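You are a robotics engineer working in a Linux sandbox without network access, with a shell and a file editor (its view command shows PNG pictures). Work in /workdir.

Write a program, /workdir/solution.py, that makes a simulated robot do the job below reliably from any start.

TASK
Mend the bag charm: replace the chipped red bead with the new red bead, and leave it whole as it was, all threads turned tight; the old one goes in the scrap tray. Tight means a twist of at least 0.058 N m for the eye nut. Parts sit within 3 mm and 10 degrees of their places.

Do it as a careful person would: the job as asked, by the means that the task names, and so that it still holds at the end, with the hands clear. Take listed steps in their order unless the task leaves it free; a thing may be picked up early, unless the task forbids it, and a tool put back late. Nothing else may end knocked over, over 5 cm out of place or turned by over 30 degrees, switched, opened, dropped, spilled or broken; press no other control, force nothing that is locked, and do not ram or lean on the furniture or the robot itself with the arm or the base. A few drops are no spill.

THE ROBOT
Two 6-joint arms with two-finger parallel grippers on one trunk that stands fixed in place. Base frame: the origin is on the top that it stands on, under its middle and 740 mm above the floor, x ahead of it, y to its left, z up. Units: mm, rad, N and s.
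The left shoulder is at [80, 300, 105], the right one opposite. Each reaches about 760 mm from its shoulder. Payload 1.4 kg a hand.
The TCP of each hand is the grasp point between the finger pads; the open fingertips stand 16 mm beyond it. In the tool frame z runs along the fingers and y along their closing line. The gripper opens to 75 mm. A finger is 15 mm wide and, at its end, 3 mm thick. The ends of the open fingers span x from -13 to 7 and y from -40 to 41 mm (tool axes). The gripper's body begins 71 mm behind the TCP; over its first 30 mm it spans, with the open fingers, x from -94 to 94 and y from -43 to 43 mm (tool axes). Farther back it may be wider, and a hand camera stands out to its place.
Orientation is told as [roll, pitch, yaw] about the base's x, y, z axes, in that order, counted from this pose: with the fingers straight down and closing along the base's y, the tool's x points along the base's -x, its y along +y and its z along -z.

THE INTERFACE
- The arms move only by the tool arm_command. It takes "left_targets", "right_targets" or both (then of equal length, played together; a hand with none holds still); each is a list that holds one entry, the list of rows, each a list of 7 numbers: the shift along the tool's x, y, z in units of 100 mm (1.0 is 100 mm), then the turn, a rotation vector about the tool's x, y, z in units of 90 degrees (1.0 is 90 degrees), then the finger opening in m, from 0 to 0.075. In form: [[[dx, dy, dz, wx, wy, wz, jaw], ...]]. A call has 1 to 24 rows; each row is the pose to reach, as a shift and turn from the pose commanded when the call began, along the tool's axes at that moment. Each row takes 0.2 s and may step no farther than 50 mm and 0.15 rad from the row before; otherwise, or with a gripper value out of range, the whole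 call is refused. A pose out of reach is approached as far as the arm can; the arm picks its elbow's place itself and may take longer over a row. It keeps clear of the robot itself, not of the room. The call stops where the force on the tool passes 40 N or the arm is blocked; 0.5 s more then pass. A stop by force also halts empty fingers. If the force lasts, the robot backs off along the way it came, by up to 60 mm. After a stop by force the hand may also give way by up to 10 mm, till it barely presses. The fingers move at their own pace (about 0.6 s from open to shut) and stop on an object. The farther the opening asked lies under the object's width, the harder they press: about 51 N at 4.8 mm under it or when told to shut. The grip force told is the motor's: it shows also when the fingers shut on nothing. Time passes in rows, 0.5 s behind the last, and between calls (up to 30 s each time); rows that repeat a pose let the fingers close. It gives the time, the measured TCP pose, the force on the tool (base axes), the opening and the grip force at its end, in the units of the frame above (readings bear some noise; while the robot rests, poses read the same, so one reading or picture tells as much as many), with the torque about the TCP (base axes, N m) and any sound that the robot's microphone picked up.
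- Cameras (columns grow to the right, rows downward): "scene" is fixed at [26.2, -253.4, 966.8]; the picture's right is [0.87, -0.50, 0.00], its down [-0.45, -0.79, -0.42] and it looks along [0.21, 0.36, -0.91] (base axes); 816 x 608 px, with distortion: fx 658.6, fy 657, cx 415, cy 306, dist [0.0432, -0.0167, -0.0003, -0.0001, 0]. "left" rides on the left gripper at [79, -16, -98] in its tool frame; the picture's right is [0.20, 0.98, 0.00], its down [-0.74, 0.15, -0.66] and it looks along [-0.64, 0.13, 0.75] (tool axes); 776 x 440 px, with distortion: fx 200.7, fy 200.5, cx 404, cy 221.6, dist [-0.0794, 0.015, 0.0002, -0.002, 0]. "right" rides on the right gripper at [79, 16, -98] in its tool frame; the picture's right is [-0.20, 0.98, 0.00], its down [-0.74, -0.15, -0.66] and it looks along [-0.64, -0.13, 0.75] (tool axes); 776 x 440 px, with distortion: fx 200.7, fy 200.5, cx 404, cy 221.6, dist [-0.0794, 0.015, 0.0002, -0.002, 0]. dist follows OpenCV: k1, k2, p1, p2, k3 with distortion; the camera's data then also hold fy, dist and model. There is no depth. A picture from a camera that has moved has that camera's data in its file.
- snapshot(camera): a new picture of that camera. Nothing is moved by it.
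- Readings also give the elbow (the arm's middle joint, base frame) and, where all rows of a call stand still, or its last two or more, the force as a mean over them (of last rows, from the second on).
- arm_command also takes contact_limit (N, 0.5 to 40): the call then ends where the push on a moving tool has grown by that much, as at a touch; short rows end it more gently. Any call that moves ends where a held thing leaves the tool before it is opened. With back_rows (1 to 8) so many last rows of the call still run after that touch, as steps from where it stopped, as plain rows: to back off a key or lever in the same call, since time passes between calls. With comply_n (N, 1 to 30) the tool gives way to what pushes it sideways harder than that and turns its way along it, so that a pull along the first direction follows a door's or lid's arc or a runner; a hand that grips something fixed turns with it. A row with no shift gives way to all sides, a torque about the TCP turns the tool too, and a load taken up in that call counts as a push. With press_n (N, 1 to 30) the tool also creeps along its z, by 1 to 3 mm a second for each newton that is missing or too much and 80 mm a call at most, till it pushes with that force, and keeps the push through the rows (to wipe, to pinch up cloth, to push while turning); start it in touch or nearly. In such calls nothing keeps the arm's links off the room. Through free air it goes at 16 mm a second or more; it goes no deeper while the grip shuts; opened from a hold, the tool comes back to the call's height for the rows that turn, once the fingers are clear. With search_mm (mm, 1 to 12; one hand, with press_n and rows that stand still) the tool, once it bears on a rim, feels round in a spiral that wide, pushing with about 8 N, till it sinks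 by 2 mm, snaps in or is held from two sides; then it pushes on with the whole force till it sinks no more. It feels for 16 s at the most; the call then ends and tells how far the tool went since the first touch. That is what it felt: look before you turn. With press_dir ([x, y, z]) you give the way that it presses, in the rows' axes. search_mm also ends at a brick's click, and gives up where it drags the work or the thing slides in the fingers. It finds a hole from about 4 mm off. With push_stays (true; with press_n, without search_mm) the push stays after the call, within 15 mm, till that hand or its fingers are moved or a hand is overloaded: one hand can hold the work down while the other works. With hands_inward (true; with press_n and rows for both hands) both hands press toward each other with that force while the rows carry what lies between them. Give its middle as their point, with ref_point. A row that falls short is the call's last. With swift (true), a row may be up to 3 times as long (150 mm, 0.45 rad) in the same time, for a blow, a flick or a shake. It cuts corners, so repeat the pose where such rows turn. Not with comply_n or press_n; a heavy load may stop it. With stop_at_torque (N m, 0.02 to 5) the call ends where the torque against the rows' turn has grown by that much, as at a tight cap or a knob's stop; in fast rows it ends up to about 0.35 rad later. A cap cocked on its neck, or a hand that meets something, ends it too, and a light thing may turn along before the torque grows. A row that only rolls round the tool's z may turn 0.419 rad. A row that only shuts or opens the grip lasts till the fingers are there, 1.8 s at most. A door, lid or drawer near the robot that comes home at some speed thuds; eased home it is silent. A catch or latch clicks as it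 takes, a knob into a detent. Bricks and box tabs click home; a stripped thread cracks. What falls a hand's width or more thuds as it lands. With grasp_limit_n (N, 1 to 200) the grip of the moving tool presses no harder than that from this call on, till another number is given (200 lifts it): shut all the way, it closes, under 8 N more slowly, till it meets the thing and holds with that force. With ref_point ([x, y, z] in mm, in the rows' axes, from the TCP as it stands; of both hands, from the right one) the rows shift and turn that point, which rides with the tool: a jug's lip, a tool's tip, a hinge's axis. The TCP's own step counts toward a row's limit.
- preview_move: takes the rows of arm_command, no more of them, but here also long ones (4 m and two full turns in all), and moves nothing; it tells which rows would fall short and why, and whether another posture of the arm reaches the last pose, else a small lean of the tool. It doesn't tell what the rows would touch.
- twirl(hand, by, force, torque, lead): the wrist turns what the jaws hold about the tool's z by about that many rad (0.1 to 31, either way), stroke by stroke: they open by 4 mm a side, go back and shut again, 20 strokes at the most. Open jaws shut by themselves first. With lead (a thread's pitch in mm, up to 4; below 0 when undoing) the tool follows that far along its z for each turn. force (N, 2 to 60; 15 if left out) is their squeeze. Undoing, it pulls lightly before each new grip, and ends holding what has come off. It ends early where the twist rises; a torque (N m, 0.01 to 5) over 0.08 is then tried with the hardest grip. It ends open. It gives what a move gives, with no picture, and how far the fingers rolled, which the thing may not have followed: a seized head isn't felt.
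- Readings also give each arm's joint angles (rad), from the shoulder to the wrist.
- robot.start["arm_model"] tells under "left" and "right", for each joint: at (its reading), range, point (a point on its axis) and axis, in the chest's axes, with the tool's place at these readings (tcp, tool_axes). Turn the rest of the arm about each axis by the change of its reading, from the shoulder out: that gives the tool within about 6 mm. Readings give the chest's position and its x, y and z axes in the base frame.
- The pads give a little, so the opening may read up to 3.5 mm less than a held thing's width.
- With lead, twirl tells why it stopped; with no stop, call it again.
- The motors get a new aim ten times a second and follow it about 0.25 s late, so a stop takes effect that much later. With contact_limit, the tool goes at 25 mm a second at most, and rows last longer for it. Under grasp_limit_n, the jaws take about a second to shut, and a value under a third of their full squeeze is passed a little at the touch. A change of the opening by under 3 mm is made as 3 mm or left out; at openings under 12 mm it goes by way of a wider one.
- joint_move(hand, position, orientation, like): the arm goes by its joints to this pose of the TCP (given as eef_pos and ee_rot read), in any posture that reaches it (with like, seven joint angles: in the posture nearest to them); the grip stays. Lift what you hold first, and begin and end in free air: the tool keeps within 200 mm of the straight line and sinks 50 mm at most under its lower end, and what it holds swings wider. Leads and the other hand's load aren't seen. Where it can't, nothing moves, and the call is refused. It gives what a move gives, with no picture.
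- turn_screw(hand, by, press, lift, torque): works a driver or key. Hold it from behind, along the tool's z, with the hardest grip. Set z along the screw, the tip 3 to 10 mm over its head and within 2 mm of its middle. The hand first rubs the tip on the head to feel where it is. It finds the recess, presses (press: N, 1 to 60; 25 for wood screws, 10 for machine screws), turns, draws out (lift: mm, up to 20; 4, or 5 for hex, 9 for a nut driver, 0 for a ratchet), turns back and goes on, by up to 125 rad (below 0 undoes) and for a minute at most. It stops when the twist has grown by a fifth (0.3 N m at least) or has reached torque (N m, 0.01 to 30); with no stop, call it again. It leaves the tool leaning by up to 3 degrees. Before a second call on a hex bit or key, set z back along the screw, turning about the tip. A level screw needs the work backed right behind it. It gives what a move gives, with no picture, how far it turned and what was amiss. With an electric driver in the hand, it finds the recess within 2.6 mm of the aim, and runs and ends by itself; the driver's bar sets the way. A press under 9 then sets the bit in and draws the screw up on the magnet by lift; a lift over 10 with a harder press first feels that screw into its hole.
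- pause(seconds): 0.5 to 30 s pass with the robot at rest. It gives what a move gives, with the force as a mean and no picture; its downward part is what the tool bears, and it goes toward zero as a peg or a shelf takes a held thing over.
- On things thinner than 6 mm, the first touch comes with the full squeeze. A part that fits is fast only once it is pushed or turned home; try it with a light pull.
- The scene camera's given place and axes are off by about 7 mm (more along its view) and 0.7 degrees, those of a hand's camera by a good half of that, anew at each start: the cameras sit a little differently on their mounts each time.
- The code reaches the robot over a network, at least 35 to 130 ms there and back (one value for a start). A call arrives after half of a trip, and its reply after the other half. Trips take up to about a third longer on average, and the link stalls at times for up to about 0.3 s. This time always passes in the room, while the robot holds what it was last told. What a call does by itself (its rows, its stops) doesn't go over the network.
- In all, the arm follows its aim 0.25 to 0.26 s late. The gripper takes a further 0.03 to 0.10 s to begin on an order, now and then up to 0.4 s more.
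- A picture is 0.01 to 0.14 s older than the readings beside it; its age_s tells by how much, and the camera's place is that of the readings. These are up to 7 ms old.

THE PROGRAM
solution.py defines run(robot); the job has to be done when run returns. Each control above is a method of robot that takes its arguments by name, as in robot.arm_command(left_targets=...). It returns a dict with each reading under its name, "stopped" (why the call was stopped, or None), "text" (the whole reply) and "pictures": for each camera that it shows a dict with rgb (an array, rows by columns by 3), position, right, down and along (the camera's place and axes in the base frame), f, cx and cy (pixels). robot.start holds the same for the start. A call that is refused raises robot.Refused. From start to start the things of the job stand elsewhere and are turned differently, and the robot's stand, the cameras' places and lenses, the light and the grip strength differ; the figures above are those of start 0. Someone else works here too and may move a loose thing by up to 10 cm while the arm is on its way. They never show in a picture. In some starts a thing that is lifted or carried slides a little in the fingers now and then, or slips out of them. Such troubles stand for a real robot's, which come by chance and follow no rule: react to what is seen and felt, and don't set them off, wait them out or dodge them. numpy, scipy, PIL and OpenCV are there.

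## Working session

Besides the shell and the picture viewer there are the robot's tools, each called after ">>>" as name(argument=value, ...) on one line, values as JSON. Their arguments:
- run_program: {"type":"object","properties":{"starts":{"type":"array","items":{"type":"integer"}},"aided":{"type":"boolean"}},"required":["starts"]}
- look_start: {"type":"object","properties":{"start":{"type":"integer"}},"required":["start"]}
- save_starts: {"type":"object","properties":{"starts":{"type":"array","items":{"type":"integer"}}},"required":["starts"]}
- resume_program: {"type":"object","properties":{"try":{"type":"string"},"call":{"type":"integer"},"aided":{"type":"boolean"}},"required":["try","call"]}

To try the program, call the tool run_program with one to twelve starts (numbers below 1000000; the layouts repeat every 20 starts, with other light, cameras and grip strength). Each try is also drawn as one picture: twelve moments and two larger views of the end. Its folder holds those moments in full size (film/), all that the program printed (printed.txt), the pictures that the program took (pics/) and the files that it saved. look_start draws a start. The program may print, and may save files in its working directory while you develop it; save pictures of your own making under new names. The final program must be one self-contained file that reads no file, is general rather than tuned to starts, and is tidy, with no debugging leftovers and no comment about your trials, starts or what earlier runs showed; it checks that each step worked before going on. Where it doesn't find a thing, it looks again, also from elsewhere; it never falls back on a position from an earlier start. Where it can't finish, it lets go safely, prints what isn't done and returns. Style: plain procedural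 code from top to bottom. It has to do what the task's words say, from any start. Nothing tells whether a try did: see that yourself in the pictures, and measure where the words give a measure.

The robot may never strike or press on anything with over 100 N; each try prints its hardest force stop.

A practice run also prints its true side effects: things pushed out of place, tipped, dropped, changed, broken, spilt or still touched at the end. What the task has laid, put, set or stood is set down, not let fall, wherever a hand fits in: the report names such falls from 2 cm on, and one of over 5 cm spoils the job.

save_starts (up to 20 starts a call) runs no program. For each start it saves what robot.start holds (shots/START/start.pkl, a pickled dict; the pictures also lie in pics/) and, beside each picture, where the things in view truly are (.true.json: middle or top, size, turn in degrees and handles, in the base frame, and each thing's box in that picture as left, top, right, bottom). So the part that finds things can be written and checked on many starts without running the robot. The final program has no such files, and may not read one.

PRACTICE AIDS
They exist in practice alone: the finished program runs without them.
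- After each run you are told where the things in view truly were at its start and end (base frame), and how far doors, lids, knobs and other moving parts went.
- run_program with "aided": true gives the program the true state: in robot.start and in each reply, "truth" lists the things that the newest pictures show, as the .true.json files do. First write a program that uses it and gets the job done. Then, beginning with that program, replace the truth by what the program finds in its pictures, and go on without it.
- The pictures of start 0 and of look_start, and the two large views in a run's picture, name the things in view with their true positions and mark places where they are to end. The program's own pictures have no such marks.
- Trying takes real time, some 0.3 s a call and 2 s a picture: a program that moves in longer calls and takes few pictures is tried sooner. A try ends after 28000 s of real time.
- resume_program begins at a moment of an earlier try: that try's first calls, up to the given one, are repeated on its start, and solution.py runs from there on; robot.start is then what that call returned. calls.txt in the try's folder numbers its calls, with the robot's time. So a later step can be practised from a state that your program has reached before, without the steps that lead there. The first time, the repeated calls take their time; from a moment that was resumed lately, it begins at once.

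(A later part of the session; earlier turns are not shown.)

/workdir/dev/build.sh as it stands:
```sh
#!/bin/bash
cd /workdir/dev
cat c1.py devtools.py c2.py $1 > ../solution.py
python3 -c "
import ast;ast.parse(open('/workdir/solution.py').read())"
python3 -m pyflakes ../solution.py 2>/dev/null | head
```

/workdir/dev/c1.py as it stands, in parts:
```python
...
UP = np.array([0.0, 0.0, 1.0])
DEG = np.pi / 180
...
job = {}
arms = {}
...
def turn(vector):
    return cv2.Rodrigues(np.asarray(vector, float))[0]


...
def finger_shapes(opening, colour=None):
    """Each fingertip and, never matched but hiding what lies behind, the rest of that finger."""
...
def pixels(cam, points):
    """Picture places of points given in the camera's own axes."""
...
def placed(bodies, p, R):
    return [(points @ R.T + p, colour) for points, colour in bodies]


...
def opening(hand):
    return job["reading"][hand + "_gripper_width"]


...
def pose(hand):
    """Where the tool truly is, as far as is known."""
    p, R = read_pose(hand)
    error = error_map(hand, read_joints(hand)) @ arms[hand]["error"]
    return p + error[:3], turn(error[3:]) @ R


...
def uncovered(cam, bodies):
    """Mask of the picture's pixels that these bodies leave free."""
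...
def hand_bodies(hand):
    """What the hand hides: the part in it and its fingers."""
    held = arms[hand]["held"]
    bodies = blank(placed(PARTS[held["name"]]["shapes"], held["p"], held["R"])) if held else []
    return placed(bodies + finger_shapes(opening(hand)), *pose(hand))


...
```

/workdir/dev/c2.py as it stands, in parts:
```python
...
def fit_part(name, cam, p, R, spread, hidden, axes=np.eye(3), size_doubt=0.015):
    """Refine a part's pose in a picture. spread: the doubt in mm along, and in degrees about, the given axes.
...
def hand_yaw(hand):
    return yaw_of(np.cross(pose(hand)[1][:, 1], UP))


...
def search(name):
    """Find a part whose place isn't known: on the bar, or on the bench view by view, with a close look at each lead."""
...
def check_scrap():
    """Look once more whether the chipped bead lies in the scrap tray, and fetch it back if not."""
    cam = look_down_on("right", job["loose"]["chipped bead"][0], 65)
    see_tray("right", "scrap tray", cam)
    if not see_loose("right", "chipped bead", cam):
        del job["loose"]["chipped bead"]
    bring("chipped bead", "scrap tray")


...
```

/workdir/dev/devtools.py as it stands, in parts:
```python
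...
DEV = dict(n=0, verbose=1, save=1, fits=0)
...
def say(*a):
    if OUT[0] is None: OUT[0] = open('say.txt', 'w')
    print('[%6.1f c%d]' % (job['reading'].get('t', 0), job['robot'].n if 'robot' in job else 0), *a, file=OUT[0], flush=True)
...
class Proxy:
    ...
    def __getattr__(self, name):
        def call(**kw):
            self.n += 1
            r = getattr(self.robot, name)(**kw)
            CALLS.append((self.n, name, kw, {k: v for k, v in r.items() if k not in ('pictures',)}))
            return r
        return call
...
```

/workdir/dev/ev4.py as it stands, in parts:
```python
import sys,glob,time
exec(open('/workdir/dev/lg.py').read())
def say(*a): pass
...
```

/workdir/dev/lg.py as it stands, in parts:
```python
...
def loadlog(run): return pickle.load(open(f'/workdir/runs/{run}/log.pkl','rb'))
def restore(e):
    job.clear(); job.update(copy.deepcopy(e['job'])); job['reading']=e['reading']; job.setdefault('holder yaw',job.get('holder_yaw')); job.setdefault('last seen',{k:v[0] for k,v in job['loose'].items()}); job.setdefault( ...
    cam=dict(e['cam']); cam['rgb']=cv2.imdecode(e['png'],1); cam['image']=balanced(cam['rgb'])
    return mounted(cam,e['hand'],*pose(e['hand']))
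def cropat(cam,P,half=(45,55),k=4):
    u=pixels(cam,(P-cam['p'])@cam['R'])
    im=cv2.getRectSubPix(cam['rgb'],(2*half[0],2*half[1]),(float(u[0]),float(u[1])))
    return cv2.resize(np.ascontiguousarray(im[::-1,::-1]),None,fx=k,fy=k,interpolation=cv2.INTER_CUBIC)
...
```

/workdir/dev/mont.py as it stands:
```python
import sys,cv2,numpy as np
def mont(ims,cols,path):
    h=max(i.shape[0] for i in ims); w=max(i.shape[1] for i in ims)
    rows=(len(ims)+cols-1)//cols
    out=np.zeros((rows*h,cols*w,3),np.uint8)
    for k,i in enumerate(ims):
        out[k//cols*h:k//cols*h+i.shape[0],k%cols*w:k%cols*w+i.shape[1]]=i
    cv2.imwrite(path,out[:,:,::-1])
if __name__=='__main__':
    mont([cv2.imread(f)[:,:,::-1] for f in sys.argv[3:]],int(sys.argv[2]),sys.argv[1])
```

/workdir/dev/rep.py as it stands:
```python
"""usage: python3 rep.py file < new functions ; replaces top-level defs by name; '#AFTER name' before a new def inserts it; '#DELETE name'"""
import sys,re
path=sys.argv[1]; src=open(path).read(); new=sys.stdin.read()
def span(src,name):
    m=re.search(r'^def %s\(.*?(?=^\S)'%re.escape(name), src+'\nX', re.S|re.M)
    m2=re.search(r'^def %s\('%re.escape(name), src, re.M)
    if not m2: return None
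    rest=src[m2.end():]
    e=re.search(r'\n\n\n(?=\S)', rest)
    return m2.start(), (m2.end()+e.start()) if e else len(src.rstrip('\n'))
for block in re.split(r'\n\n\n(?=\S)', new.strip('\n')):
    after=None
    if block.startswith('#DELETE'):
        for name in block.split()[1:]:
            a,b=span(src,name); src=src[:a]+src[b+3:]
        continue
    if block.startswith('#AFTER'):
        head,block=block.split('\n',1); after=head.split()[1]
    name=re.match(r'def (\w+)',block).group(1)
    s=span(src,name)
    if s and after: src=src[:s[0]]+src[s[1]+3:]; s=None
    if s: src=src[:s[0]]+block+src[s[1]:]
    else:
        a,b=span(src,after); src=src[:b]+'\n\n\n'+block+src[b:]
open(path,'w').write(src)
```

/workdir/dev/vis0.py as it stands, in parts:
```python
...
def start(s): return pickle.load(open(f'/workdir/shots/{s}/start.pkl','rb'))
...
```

```bash
cd /workdir/runs; for r in 024_start40 024_start45; do echo == $r; grep -n "SETBACK" -B22 $r/say.txt | grep -v "FIT look" | cut -c1-170; done; grep -h SEATED 024_*/say.txt
```

```text
== 024_start40
298-[ 359.9 c278] CHECKPOINT 2 278
300-[ 363.3 c281] FIT cream bead [ 1.31  2.11 -0.47 -0.01  0.09  0.39 -0.88] 0.0:70/85 0.1:19/21
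301-[ 363.3 c281] LOOSE cream bead [ 67.35 191.99  11.82] [ 0. -0.  1.] 0.83
302-[ 365.4 c283] FIT cream bead [ 1.45  0.35  0.11 -0.16 -0.07  1.2  -0.14] 0.0:75/94 0.1:18/21
303-[ 365.4 c283] LOOSE cream bead [ 68.79 192.34  11.93] [0. 0. 1.] 0.8
304-[ 369.1 c287] shut cream bead l p [ 68.6 194.6  22.8] yaw -44.8 tilt 19.9 F [-0.9, 1.2, 1.3] T [0.02, 0.02, -0.01] w 18.3 50.7 
305-[ 370.5 c289] FIT cream bead [-0.13 -0.2  -0.23  0.1  -0.73  0.    4.33] 0.0:43/51 0.1:3/23
306-[ 370.5 c289] FIT cream bead [-0.26 -0.16 -0.19  0.04 -4.66 -0.    3.94] 0.0:41/50 0.1:6/24
307-[ 370.5 c289] FIT cream bead [ 0.26 -0.28 -0.47  0.07  9.55  0.02  3.63] 0.0:44/51 0.1:7/24
308-[ 370.5 c289] FIT cream bead [ 0.33 -0.48  0.11  0.13 -5.3  -0.03  7.28] 0.0:43/49
309-[ 370.5 c289] FIT cream bead [ 0.08 -0.23 -0.42 -0.03  1.72 -0.01  3.6 ] 0.0:43/51 0.1:0/29
310-[ 370.5 c289] FIT cream bead [ 1.91 -0.26  0.54  0.03  5.87 -0.03 -3.18] 0.0:36/48
311-[ 370.5 c289] HELD cream bead [ 1.68 -0.48 10.79] [ 9.39 -8.69] 0.86 18.3
313-[ 373.9 c291] FIT cream bead [-1.05  0.56  0.26 -0.   -0.45 -0.01  0.72] 0.0:41/49 0.1:2/20
314-[ 373.9 c291] FIT cream bead [-1.91  0.56  0.52  0.1  -4.64  0.   -1.6 ] 0.0:44/50 0.1:6/20
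315-[ 373.9 c291] FIT cream bead [-3.38  0.52  2.35 -0.03 -6.85 -0.    6.79] 0.0:39/49 0.1:10/26
316-[ 373.9 c291] FIT cream bead [ -0.64   0.7   -2.65  -0.19  -4.43   0.06 -15.49] 0.0:46/53
317-[ 373.9 c291] FIT cream bead [-3.48  0.52  2.47 -0.13  5.8  -0.08  7.37] 0.0:39/49 0.1:14/28
318-[ 373.9 c291] FIT cream bead [-2.47  0.64  0.64 -0.03  9.43  0.03 -0.64] 0.0:41/51
319-[ 373.9 c291] HELD cream bead [ 3.65  0.21 12.69] [  8.16 -10.76] 0.85 18.3
320:[ 373.9 c291] SETBACK the cream bead has swung in the fingers
== 024_start45
325-[ 332.2 c261] LOOSE spacer [ 27.35 191.22   7.99] [ 0.02 -0.01  1.  ] 0.75
326-[ 336.2 c265] shut spacer l p [ 27.  192.   21.3] yaw -26.1 tilt 20.3 F [1.0, 0.3, 2.8] T [-0.01, 0.04, 0.02] w 16.5 59.0 
327-[ 337.6 c267] FIT spacer [-0.21  0.17 -0.01 -0.    0.88 -0.01 -0.7 ] 0.0:42/47 0.1:22/22
328-[ 337.6 c267] HELD spacer [ 4.22  0.17 12.66] [ 2.19 -1.04] 0.91 16.5
330-[ 340.6 c269] FIT spacer [ 0.07 -0.01  0.26  0.1  -1.38 -0.    0.23] 0.0:38/47 0.1:22/22
331-[ 340.6 c269] HELD spacer [ 4.05  0.16 12.44] [-1.29  0.86] 0.86 16.5
333-[ 343.2 c273] FIT spacer [ 0.06 -0.03 -0.1  -0.13 -0.11 -0.01 -0.36] 0.0:46/47 0.1:22/22
334-[ 343.2 c273] HELD spacer [ 4.03  0.13 12.55] [0.06 0.07] 0.97 16.5
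336-[ 344.2 c275] FIT spacer [ 0.04  0.   -0.01 -0.15 -0.28 -0.02 -0.49] 0.0:46/47 0.1:22/22
337-[ 344.2 c275] HELD spacer [ 3.99  0.13 12.58] [-0.1   0.34] 0.97 16.5
338-[ 345.9 c276] PUSH spacer (0, 0) [-0.23 -0.8   3.92] [ 0.01  0.3  -6.22] [1.7, -1.4, 1.0]
339-[ 347.7 c277] SEAT [-0.58  0.34  0.7 ] [0.6, -0.1, 1.3]
341-[ 350.1 c280] FIT spacer [ 0.08  0.14 -0.67  0.    0.05 -0.21 -0.17] 0.0:68/74
342-[ 350.1 c280] SEATED spacer [ 0.08  0.14 -0.67] 0.91 0.75
343-[ 350.1 c280] CHECKPOINT 2 280
345-[ 353.2 c283] FIT cream bead [7.89 1.4  1.06 0.   0.01 0.45 0.28] 0.0:10/83 0.1:0/20
346-[ 353.2 c283] LOOSE cream bead [ 84.49 169.49  12.2 ] [-0.  0.  1.] 0.0
347:[ 353.2 c283] SETBACK the cream bead is no longer where it was seen
--
374-[ 357.8 c286] FIT cream bead [ 0.07  0.1  -0.13 -2.43  3.11  0.66 -0.08] 0.0:69/80 0.1:20/20
375-[ 357.8 c286] CAND cream bead [ 64.76 234.64  11.02] [-0.  0.  1.] 0.89 0.76 True
377-[ 361.6 c289] FIT cream bead [ 1.45 -1.28 -0.2  -0.15 -0.08 -0.27 -0.89] 0.0:72/83 0.1:17/20
378-[ 361.6 c289] LOOSE cream bead [ 66.21 233.36  10.81] [-0.  0.  1.] 0.86
379-[ 363.4 c291] FIT cream bead [ 0.59  0.05  0.33 -0.09 -0.24  0.76  0.27] 0.0:73/98 0.1:18/22
380-[ 363.4 c291] LOOSE cream bead [ 66.81 233.41  11.14] [-0.01  0.01  1.  ] 0.75
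381-[ 365.4 c293] shut cream bead l p [ 63.9 234.1  21.8] yaw -18.9 tilt 20.1 F [3.7, 1.0, 0.8] T [-0.01, 0.08, 0.05] w 18.2 59.0 
382-[ 366.8 c295] FIT cream bead [-0.21  0.11 -0.02  0.05 -0.33 -0.    0.34] 0.0:36/51 0.1:7/22
383-[ 366.8 c295] FIT cream bead [-0.36  0.1   0.1  -0.05 -1.11 -0.    0.06] 0.0:37/51 0.1:5/23
384-[ 366.8 c295] FIT cream bead [-3.84  0.75  5.35 -0.27 -3.97 -0.11  8.58] 0.0:31/51 0.1:18/30
385-[ 366.8 c295] FIT cream bead [ 1.36  0.19  0.72  0.05 -4.96 -0.   -8.8 ] 0.0:40/51
386-[ 366.8 c295] FIT cream bead [-1.26  0.54  5.19 -0.17  5.36 -0.12  1.94] 0.0:29/49 0.1:14/29
387-[ 366.8 c295] FIT cream bead [-0.15 -0.27 -0.   -0.03 14.42  0.01  4.4 ] 0.0:45/50
388-[ 366.8 c295] HELD cream bead [ 1.   -0.27 11.  ] [ 41.78 -14.  ] 0.88 18.2
389-[ 370.3 c297] FIT cream bead [ 0.4  -0.16 -0.71 -0.01  0.32  0.   -1.29] 0.0:29/50
390-[ 370.3 c297] FIT cream bead [ 0.19  0.24 -0.7  -0.03  3.52 -0.   -4.53] 0.0:34/52
391-[ 370.3 c297] FIT cream bead [ 1.36 -0.08 -1.13  0.06 -2.42  0.02 -5.65] 0.0:30/50
392-[ 370.3 c297] FIT cream bead [  2.21  -0.3    7.94   0.04   3.33  -0.01 -14.52] 0.0:32/53 0.1:5/18
393-[ 370.3 c297] FIT cream bead [-0.55  0.54 -0.54 -0.22 -1.24 -0.16 -5.7 ] 0.0:38/52 0.1:10/19
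394-[ 370.3 c297] FIT cream bead [  2.06  -0.28   7.52   0.01  -0.66  -0.01 -13.46] 0.0:31/55 0.1:1/21
395-[ 370.3 c297] HELD cream bead [ 1.54 -0.43 11.62] [-0.03 -0.28] 0.57 18.2
396:[ 370.3 c297] SETBACK the cream bead has swung in the fingers
[ 332.6 c255] SEATED new bead [-0.93  0.24  0.43] 0.98 0.92
[ 359.9 c278] SEATED spacer [-0.32 -0.37  0.08] 0.57 0.76
[ 407.7 c328] SEATED cream bead [-0.26 -0.06 -0.67] 0.91 0.59
[ 322.1 c254] SEATED new bead [ 0.05 -0.18  1.19] 0.95 0.92
[ 350.1 c280] SEATED spacer [ 0.08  0.14 -0.67] 0.91 0.75
[ 404.5 c335] SEATED cream bead [ 0.35  0.42 -0.74] 0.88 0.58
[ 340.8 c276] SEATED new bead [ 0.17 -0.21  0.83] 0.95 0.91
[ 366.5 c298] SEATED spacer [ 0.37  0.17 -1.13] 0.64 0.77
[ 388.5 c321] SEATED cream bead [ 0.01 -0.16 -0.49] 0.76 0.67
[ 324.1 c271] SEATED new bead [-0.13 -0.03  0.78] 0.95 0.91
[ 348.7 c293] SEATED spacer [-0.21 -0.07  0.11] 0.85 0.76
[ 369.1 c315] SEATED cream bead [-0.51 -0.37 -0.2 ] 0.92 0.58
```

```bash
cd /workdir/runs; ls 024_start40/fit_0289* 024_start45/fit_0295* | head -3; python3 - <<'EOF'
import sys,glob,cv2
sys.path.insert(0,'/workdir/dev')
from mont import mont
fs=[sorted(glob.glob('024_start40/fit_0289*cream*'))[0],sorted(glob.glob('024_start40/fit_0291*cream*'))[0],sorted(glob.glob('024_start45/fit_0295*cream*'))[0],sorted(glob.glob('024_start45/fit_0297*cream*'))[0]]
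for r in ('024_start47','024_start56'):
    g=sorted(glob.glob(r+'/fit_*cream*')); fs+=g[-6:-2]
mont([cv2.resize(cv2.imread(f)[:,:,::-1],None,fx=.7,fy=.7) for f in fs],4,'/tmp/m.png'); print(fs)
EOF
grep -h "HELD cream" -B1 024_start47/say.txt 024_start56/say.txt | grep -v "^--" | cut -c1-150 | head -50
```

```text
024_start40/fit_0289_143_cream_bead.jpg
024_start40/fit_0289_144_cream_bead.jpg
024_start40/fit_0289_145_cream_bead.jpg
['024_start40/fit_0289_143_cream_bead.jpg', '024_start40/fit_0291_150_cream_bead.jpg', '024_start45/fit_0295_215_cream_bead.jpg', '024_start45/fit_0297_221_cream_bead.jpg', '024_start47/fit_0301_152_cream_bead.jpg', '024_start47/fit_0303_153_cream_bead.jpg', '024_start47/fit_0309_154_cream_bead.jpg', '024_start47/fit_0311_156_cream_bead.jpg', '024_start56/fit_0296_140_cream_bead.jpg', '024_start56/fit_0298_141_cream_bead.jpg', '024_start56/fit_0304_142_cream_bead.jpg', '024_start56/fit_0306_144_cream_bead.jpg']
[ 235.2 c160] FIT cream bead [ 0.03  0.11  0.39 -0.1   0.12  0.   -0.82] 0.0:55/55 0.1:4/22
[ 235.2 c160] HELD cream bead [ 0.27  0.11 11.8 ] [ 0.11 -0.11] 0.76 18.8
[ 238.6 c163] FIT cream bead [-0.06  0.03 -0.03 -0.02 -0.27  0.01 -0.06] 0.0:53/53 0.1:4/22
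[ 238.6 c163] HELD cream bead [ 0.34  0.14 11.81] [0.18 0.07] 0.75 18.8
[ 240.6 c165] FIT cream bead [ 0.78 -0.31  1.04 -0.02  3.91  0.02  2.72] 0.0:22/49
[ 240.6 c165] HELD cream bead [ 0.48  0.29 10.72] [-7.29  7.35] 0.75 18.8
[ 376.7 c309] FIT cream bead [-0.    0.03  0.12  0.06  0.37  0.01 -0.13] 0.0:50/54 0.1:6/22
[ 376.7 c309] HELD cream bead [ 1.08  0.03 11.6 ] [ 0.67 -0.09] 0.73 18.8
[ 379.6 c311] FIT cream bead [-0.02  0.05  0.07 -0.01 -0.11  0.01 -0.51] 0.0:54/54 0.1:10/22
[ 379.6 c311] HELD cream bead [ 1.07  0.09 11.53] [-0.18  0.19] 0.83 18.8
[ 382.3 c315] FIT cream bead [-0.07  0.08  0.06  0.11 -0.52  0.01 -0.45] 0.0:53/54 0.1:9/22
[ 382.3 c315] HELD cream bead [ 1.12  0.17 11.45] [-0.29 -0.01] 0.81 18.8
[ 226.9 c160] FIT cream bead [ 0.16 -0.03  0.08 -0.13 -0.08  0.   -0.65] 0.0:48/48 0.1:15/21
[ 226.9 c160] HELD cream bead [ 0.99 -0.03 11.78] [-0.02  0.18] 0.9 18.7
[ 229.7 c163] FIT cream bead [-0.   -0.01 -0.1  -0.09  0.19 -0.    0.02] 0.0:48/48 0.1:17/21
[ 229.7 c163] HELD cream bead [ 1.03 -0.04 11.87] [ 0.36 -0.71] 0.93 18.7
[ 231.6 c165] FIT cream bead [ 0.25 -0.07 -0.1  -0.11  0.58  0.01 -1.16] 0.0:42/47 0.1:12/21
[ 231.6 c165] HELD cream bead [ 0.83 -0.1  12.05] [ 0.69 -0.8 ] 0.78 18.7
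[ 358.1 c304] FIT cream bead [-0.3   0.13  0.62 -0.12  0.33  0.01  1.46] 0.0:42/46 0.1:13/22
[ 358.1 c304] HELD cream bead [ 1.81  0.13 10.98] [ 0.21 -0.2 ] 0.8 18.3
[ 360.8 c306] FIT cream bead [ 0.11 -0.01  0.1   0.02 -0.55  0.01 -0.46] 0.0:47/47 0.1:17/22
[ 360.8 c306] HELD cream bead [ 1.67  0.12 10.92] [-0.43  1.07] 0.91 18.3
[ 363.2 c310] FIT cream bead [ 0.07 -0.01 -0.02  0.07 -0.52  0.   -0.42] 0.0:46/47 0.1:14/22
[ 363.2 c310] HELD cream bead [ 1.61  0.11 10.96] [-0.04 -0.06] 0.86 18.3
```

View /tmp/m.png

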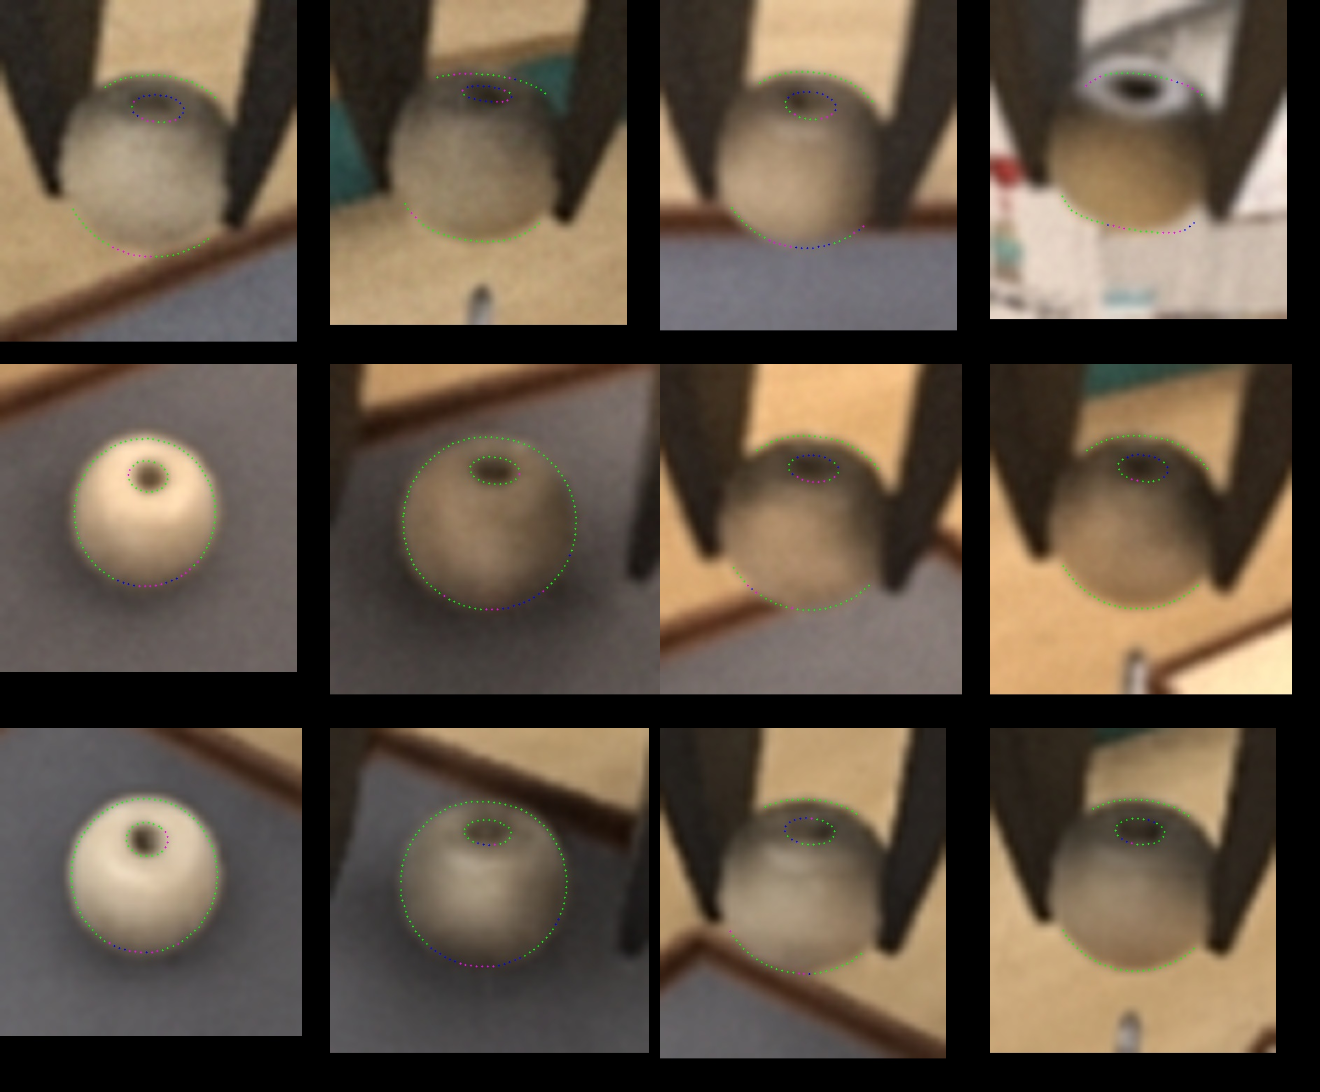

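```bash
cd /workdir/dev; python3 rep.py c2.py <<'EOF'
def see_held(hand, cam):
    """Note how the part sits in the fingers, in which it may have slid and the nut also swung."""
    held = arms[hand]["held"]
    p, R = pose(hand)
    fingers, axes = placed(finger_shapes(opening(hand)), p, R), turn(UP * hand_yaw(hand))

    def fit(swung, spread):
        frame = turn(R[:, 1] * swung * DEG) @ R @ held["R"]
        return fit_part(held["name"], cam, p + R @ held["p"], frame, spread, fingers, axes, 0.06)

    middle, frame, share = fit(0, [2, 0.5, 3, 1, 2, 1])
    if share < 0.55 and held["name"] == "eye nut":
        other = max((fit(swung, [3, 0.5, 5, 1, 6, 1]) for swung in (0, -18, 18, -36, 36)), key=lambda found: found[2])
        if other[2] > share + 0.2:
            middle, frame, share = other
    if share > 0.5:
        held.update(p=R.T @ (middle - p), R=R.T @ frame)
    say("HELD", held["name"], held["p"], (R @ held["R"])[:2, 2] / DEG, round(share, 2), opening(hand))  #DEV
EOF
cd ../runs; grep -h "TRAY\|PUT\|RECT\|LOOSE chipped\|HELD chipped\|HELD eye" 024_start47/say.txt | cut -c1-150;  grep -h "TRAY scrap\|PUT chipped\|LOOSE chipped" 024_start4[05]/say.txt 024_start56/say.txt; grep -h "HELD eye" 024*/say.txt | awk '{print $(NF-1)}' | sort | tr '\n' ' '
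cat > /tmp/a.py <<'EOF'
import sys; sys.path.insert(0,'/workdir/dev')
exec(open('/workdir/dev/lg.py').read())
import re
ns=[int(re.search(r' c(\d+)\]',l).group(1)) for l in open('/workdir/runs/024_start47/say.txt') if 'TRAY scrap' in l or 'LOOSE chipped' in l]
ims=[]
for e in loadlog('024_start47'):
    if e['n'] in ns:
        cam=restore(e); im=cam['rgb'][::-1,::-1].copy(); cv2.putText(im,str(e['n']),(3,18),0,.6,(0,255,0),2); ims.append(im)
mont(ims,2,'/tmp/m.png')
EOF
python3 /tmp/a.py
```

```text
[   2.0 c2] RECT 80 0.64 1.0
[   2.0 c3] RECT 140 0.86 0.88
[   2.0 c3] TRAY sorting tray [ 36. 195.   0.] -2 True
[   4.8 c6] RECT 90 0.87 1.0
[   4.8 c6] TRAY scrap tray [-105.  -18.    0.] 82 True
[ 206.8 c128] HELD eye nut [ 1.42  0.13 12.21] [-0.18 -0.39] 0.82 2.6
[ 211.1 c131] HELD eye nut [ 1.53  0.16 11.92] [-0.52  1.28] 0.96 2.6
[ 211.1 c131] RECT 140 0.69 0.71
[ 211.1 c131] TRAY sorting tray [ 36. 195.   0.] -2 True
[ 213.1 c133] HELD eye nut [ 1.94  0.23 12.03] [-0.76  1.52] 0.85 2.6
[ 219.9 c141] PUT eye nut [ 24.98 130.82  26.27] [-0.01  0.03  1.  ]
[ 238.6 c163] RECT 140 0.64 0.67
[ 238.6 c163] TRAY sorting tray [ 36. 195.   0.] -2 True
[ 246.6 c172] PUT cream bead [ 74.2  159.44  12.75] [-0.13  0.13  0.98]
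[ 267.3 c196] RECT 140 0.81 0.87
[ 267.3 c196] TRAY sorting tray [ 36. 195.   0.] -2 True
[ 275.5 c205] PUT spacer [ 37.38 199.39   8.46] [ 0.01 -0.01  1.  ]
[ 301.1 c233] HELD chipped bead [ 2.6  -0.06 12.95] [0.33 0.18] 0.76 24.6
[ 304.1 c237] HELD chipped bead [ 2.46  0.18 13.08] [-0.03 -0.09] 0.62 24.6
[ 304.1 c237] RECT 90 0.87 0.99
[ 304.1 c237] TRAY scrap tray [-99. -30.   0.] 82 True
[ 306.1 c241] HELD chipped bead [ 2.86 -0.   12.23] [0.34 0.65] 0.59 24.6
[ 306.1 c241] RECT 90 0.82 0.98
[ 306.1 c241] TRAY scrap tray [-96. -30.   0.] 82 True
[ 308.1 c243] HELD chipped bead [ 2.98  0.02 12.3 ] [ 0.11 -0.13] 0.54 24.6
[ 315.6 c252] PUT chipped bead [-95.84 -27.21  14.01] [ 0.01 -0.    1.  ]
[ 318.0 c255] LOOSE chipped bead [-97.12 -27.15  14.76] [-0.01 -0.    1.  ] 0.56
[ 398.3 c332] HELD eye nut [-0.52 -0.14 10.97] [0.3  0.26] 0.88 2.6
[ 400.9 c334] HELD eye nut [-0.28 -0.13 11.32] [-0.58  0.45] 0.92 2.6
[ 402.7 c337] HELD eye nut [-0.14 -0.06 11.42] [-0.23  0.47] 0.9 2.6
[ 592.5 c427] RECT 90 0.71 0.97
[ 592.5 c427] TRAY scrap tray [-102.  -24.    0.] 82 True
[ 592.5 c427] LOOSE chipped bead [-96.47 -23.4   15.38] [-0.01 -0.    1.  ] 0.0
[   4.9 c6] TRAY scrap tray [  36. -252.    0.] 2 True
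[ 298.2 c220] TRAY scrap tray [  36. -252.    0.] 2 True
[ 307.1 c230] PUT chipped bead [  38.68 -250.55   15.1 ] [-0.03 -0.01  1.  ]
[ 309.6 c233] LOOSE chipped bead [  38.48 -250.82   15.35] [-0.   -0.01  1.  ] 0.66
[ 604.1 c428] TRAY scrap tray [  39. -255.    0.] 2 True
[ 604.1 c428] LOOSE chipped bead [  37.98 -250.81   16.22] [-0.01 -0.01  1.  ] 0.88
[   4.7 c6] TRAY scrap tray [  21. -252.    0.] -2 True
[ 285.4 c213] TRAY scrap tray [  18. -252.    0.] -2 True
[ 293.9 c223] PUT chipped bead [  20.91 -249.96   15.39] [-0.01 -0.01  1.  ]
[ 296.3 c226] LOOSE chipped bead [  21.3  -250.53   15.93] [-0.   -0.01  1.  ] 0.6
[ 600.6 c437] TRAY scrap tray [  21. -258.    0.] -2 True
[ 600.6 c437] LOOSE chipped bead [  20.63 -250.65   16.29] [-0.01 -0.01  1.  ] 0.79
[   4.6 c6] TRAY scrap tray [  39. -255.    0.] 2 True
[ 292.1 c236] TRAY scrap tray [  39. -252.    0.] 2 True
[ 300.2 c246] PUT chipped bead [  38.66 -253.08   14.4 ] [-0.01 -0.01  1.  ]
[ 302.5 c249] LOOSE chipped bead [  38.62 -252.88   14.9 ] [-0.   -0.01  1.  ] 0.56
[ 563.8 c423] TRAY scrap tray [  42. -258.    0.] 2 True
[ 563.8 c423] LOOSE chipped bead [  38.61 -254.35   15.76] [-0. -0.  1.] 0.89
0.78 0.82 0.85 0.86 0.86 0.88 0.89 0.89 0.89 0.89 0.9 0.9 0.9 0.92 0.92 0.92 0.92 0.92 0.92 0.92 0.92 0.93 0.93 0.95 0.96 0.96 
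```

View /tmp/m.png

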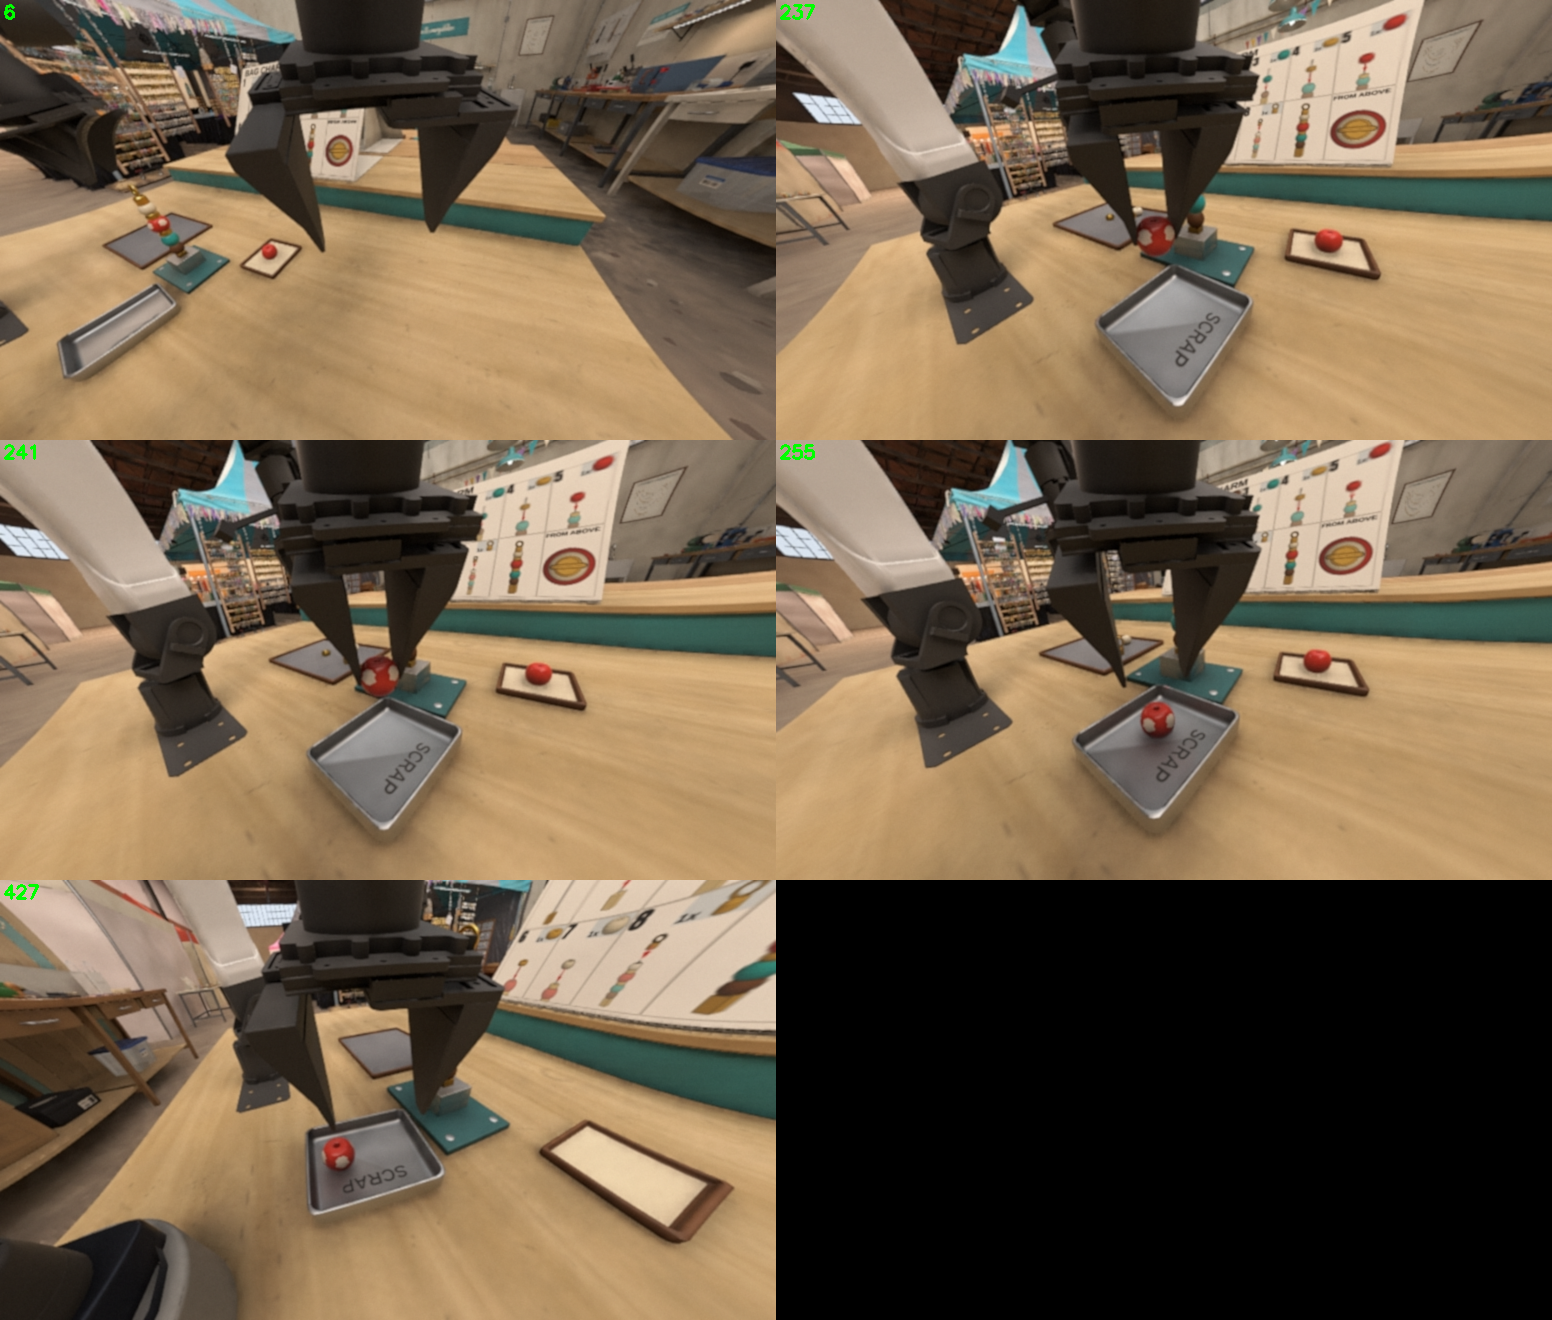

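```bash
cd /workdir/runs; tail -12 024_start47/calls.txt | cut -c1-160; ls 024_start47/film; cat > /tmp/a.py <<'EOF'
import sys; sys.path.insert(0,'/workdir/dev')
exec(open('/workdir/dev/lg.py').read())
ims=[]
for e in loadlog('024_start47'):
    if e['n']>=255:
        cam=restore(e); P=job['holder']+[-97,-27,15]; q=(P-cam['p'])@cam['R']
        if q[2]<.5*np.linalg.norm(q): continue
        u=pixels(cam,q)
        if not(10<u[0]<766 and 10<u[1]<430) or not uncovered(cam,hand_bodies(e['hand']))[int(u[1]),int(u[0])]: continue
        im=cropat(cam,P,(45,40),2); cv2.putText(im,'%d%s %.0f'%(e['n'],e['hand'][0],e['reading']['t']),(3,14),0,.45,(0,255,0),1); ims.append(im)
mont(ims,8,'/tmp/m.png')
EOF
python3 /tmp/a.py
```

```text
418 571.6 s arm_command
419 572.6 s arm_command
420 580.3 s arm_command
421 581.5 s arm_command
422 582.3 s arm_command
423 583.3 s arm_command
424 583.4 s snapshot
425 587.0 s arm_command
426 592.5 s arm_command
427 592.6 s snapshot
428 593.0 s snapshot
429 598.7 s arm_command
00_0s.png
01_25s.png
02_51s.png
03_87s.png
04_113s.png
05_144s.png
06_179s.png
07_228s.png
08_285s.png
09_394s.png
10_487s.png
11_599s.png
```

View /tmp/m.png

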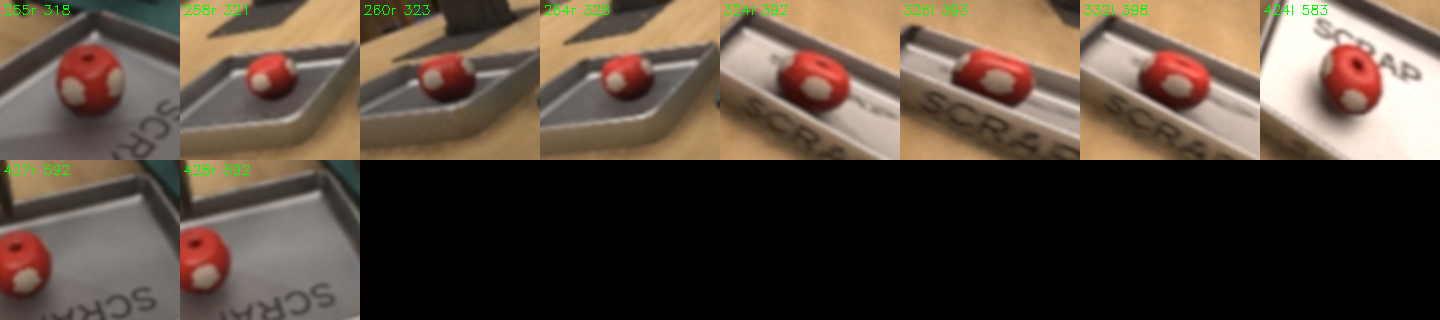

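```bash
cd /workdir/dev; sed -i 's/look_down_on("right", job\["loose"\]\["chipped bead"\]\[0\], 65)/look_down_on("right", job["loose"]["chipped bead"][0], 130)/' c2.py
cat > x_slip.py <<'EOF'


PLAN = {}
class Proxy(Proxy):
    def arm_command(self, **kw):
        if "rng" not in PLAN:
            PLAN["rng"] = np.random.default_rng(int(abs(self.start["left_eef_pos"][2] * 1000 + self.start["right_eef_pos"][0] * 10)))
            PLAN["todo"] = set(PLAN["rng"].choice(8, SLIPS, replace=False).tolist()); PLAN["done"] = set()
        hand = "left" if "left_targets" in kw else "right"
        held = arms[hand]["held"]; rows = kw[hand + "_targets"][0]
        if held and held["name"] not in job["threaded"] and len(rows) >= 5 and sys._getframe(3).f_code.co_name == "travel":
            back = held["name"] == "new bead" or "new bead" in job["threaded"]
            k = ["eye nut", "cream bead", "spacer", "chipped bead"].index(held["name"]) if not back else 4 + ["new bead", "spacer", "cream bead", "eye nut"].index(held["name"])
            if k in PLAN["todo"]:
                PLAN["todo"].remove(k)
                i = int(PLAN["rng"].integers(0, len(rows) - 3))
                for row in rows[i:i + 2]: row[6] = (opening(hand) + 8) / 1000
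                say("INJECT", held["name"], k, i, len(rows))
                print("inject", held["name"], k)
        r = self.__getattr__("arm_command")(**kw)
        return r
SLIPS = 2
EOF
bash build.sh x_slip.py
```

```text
(no output)
```

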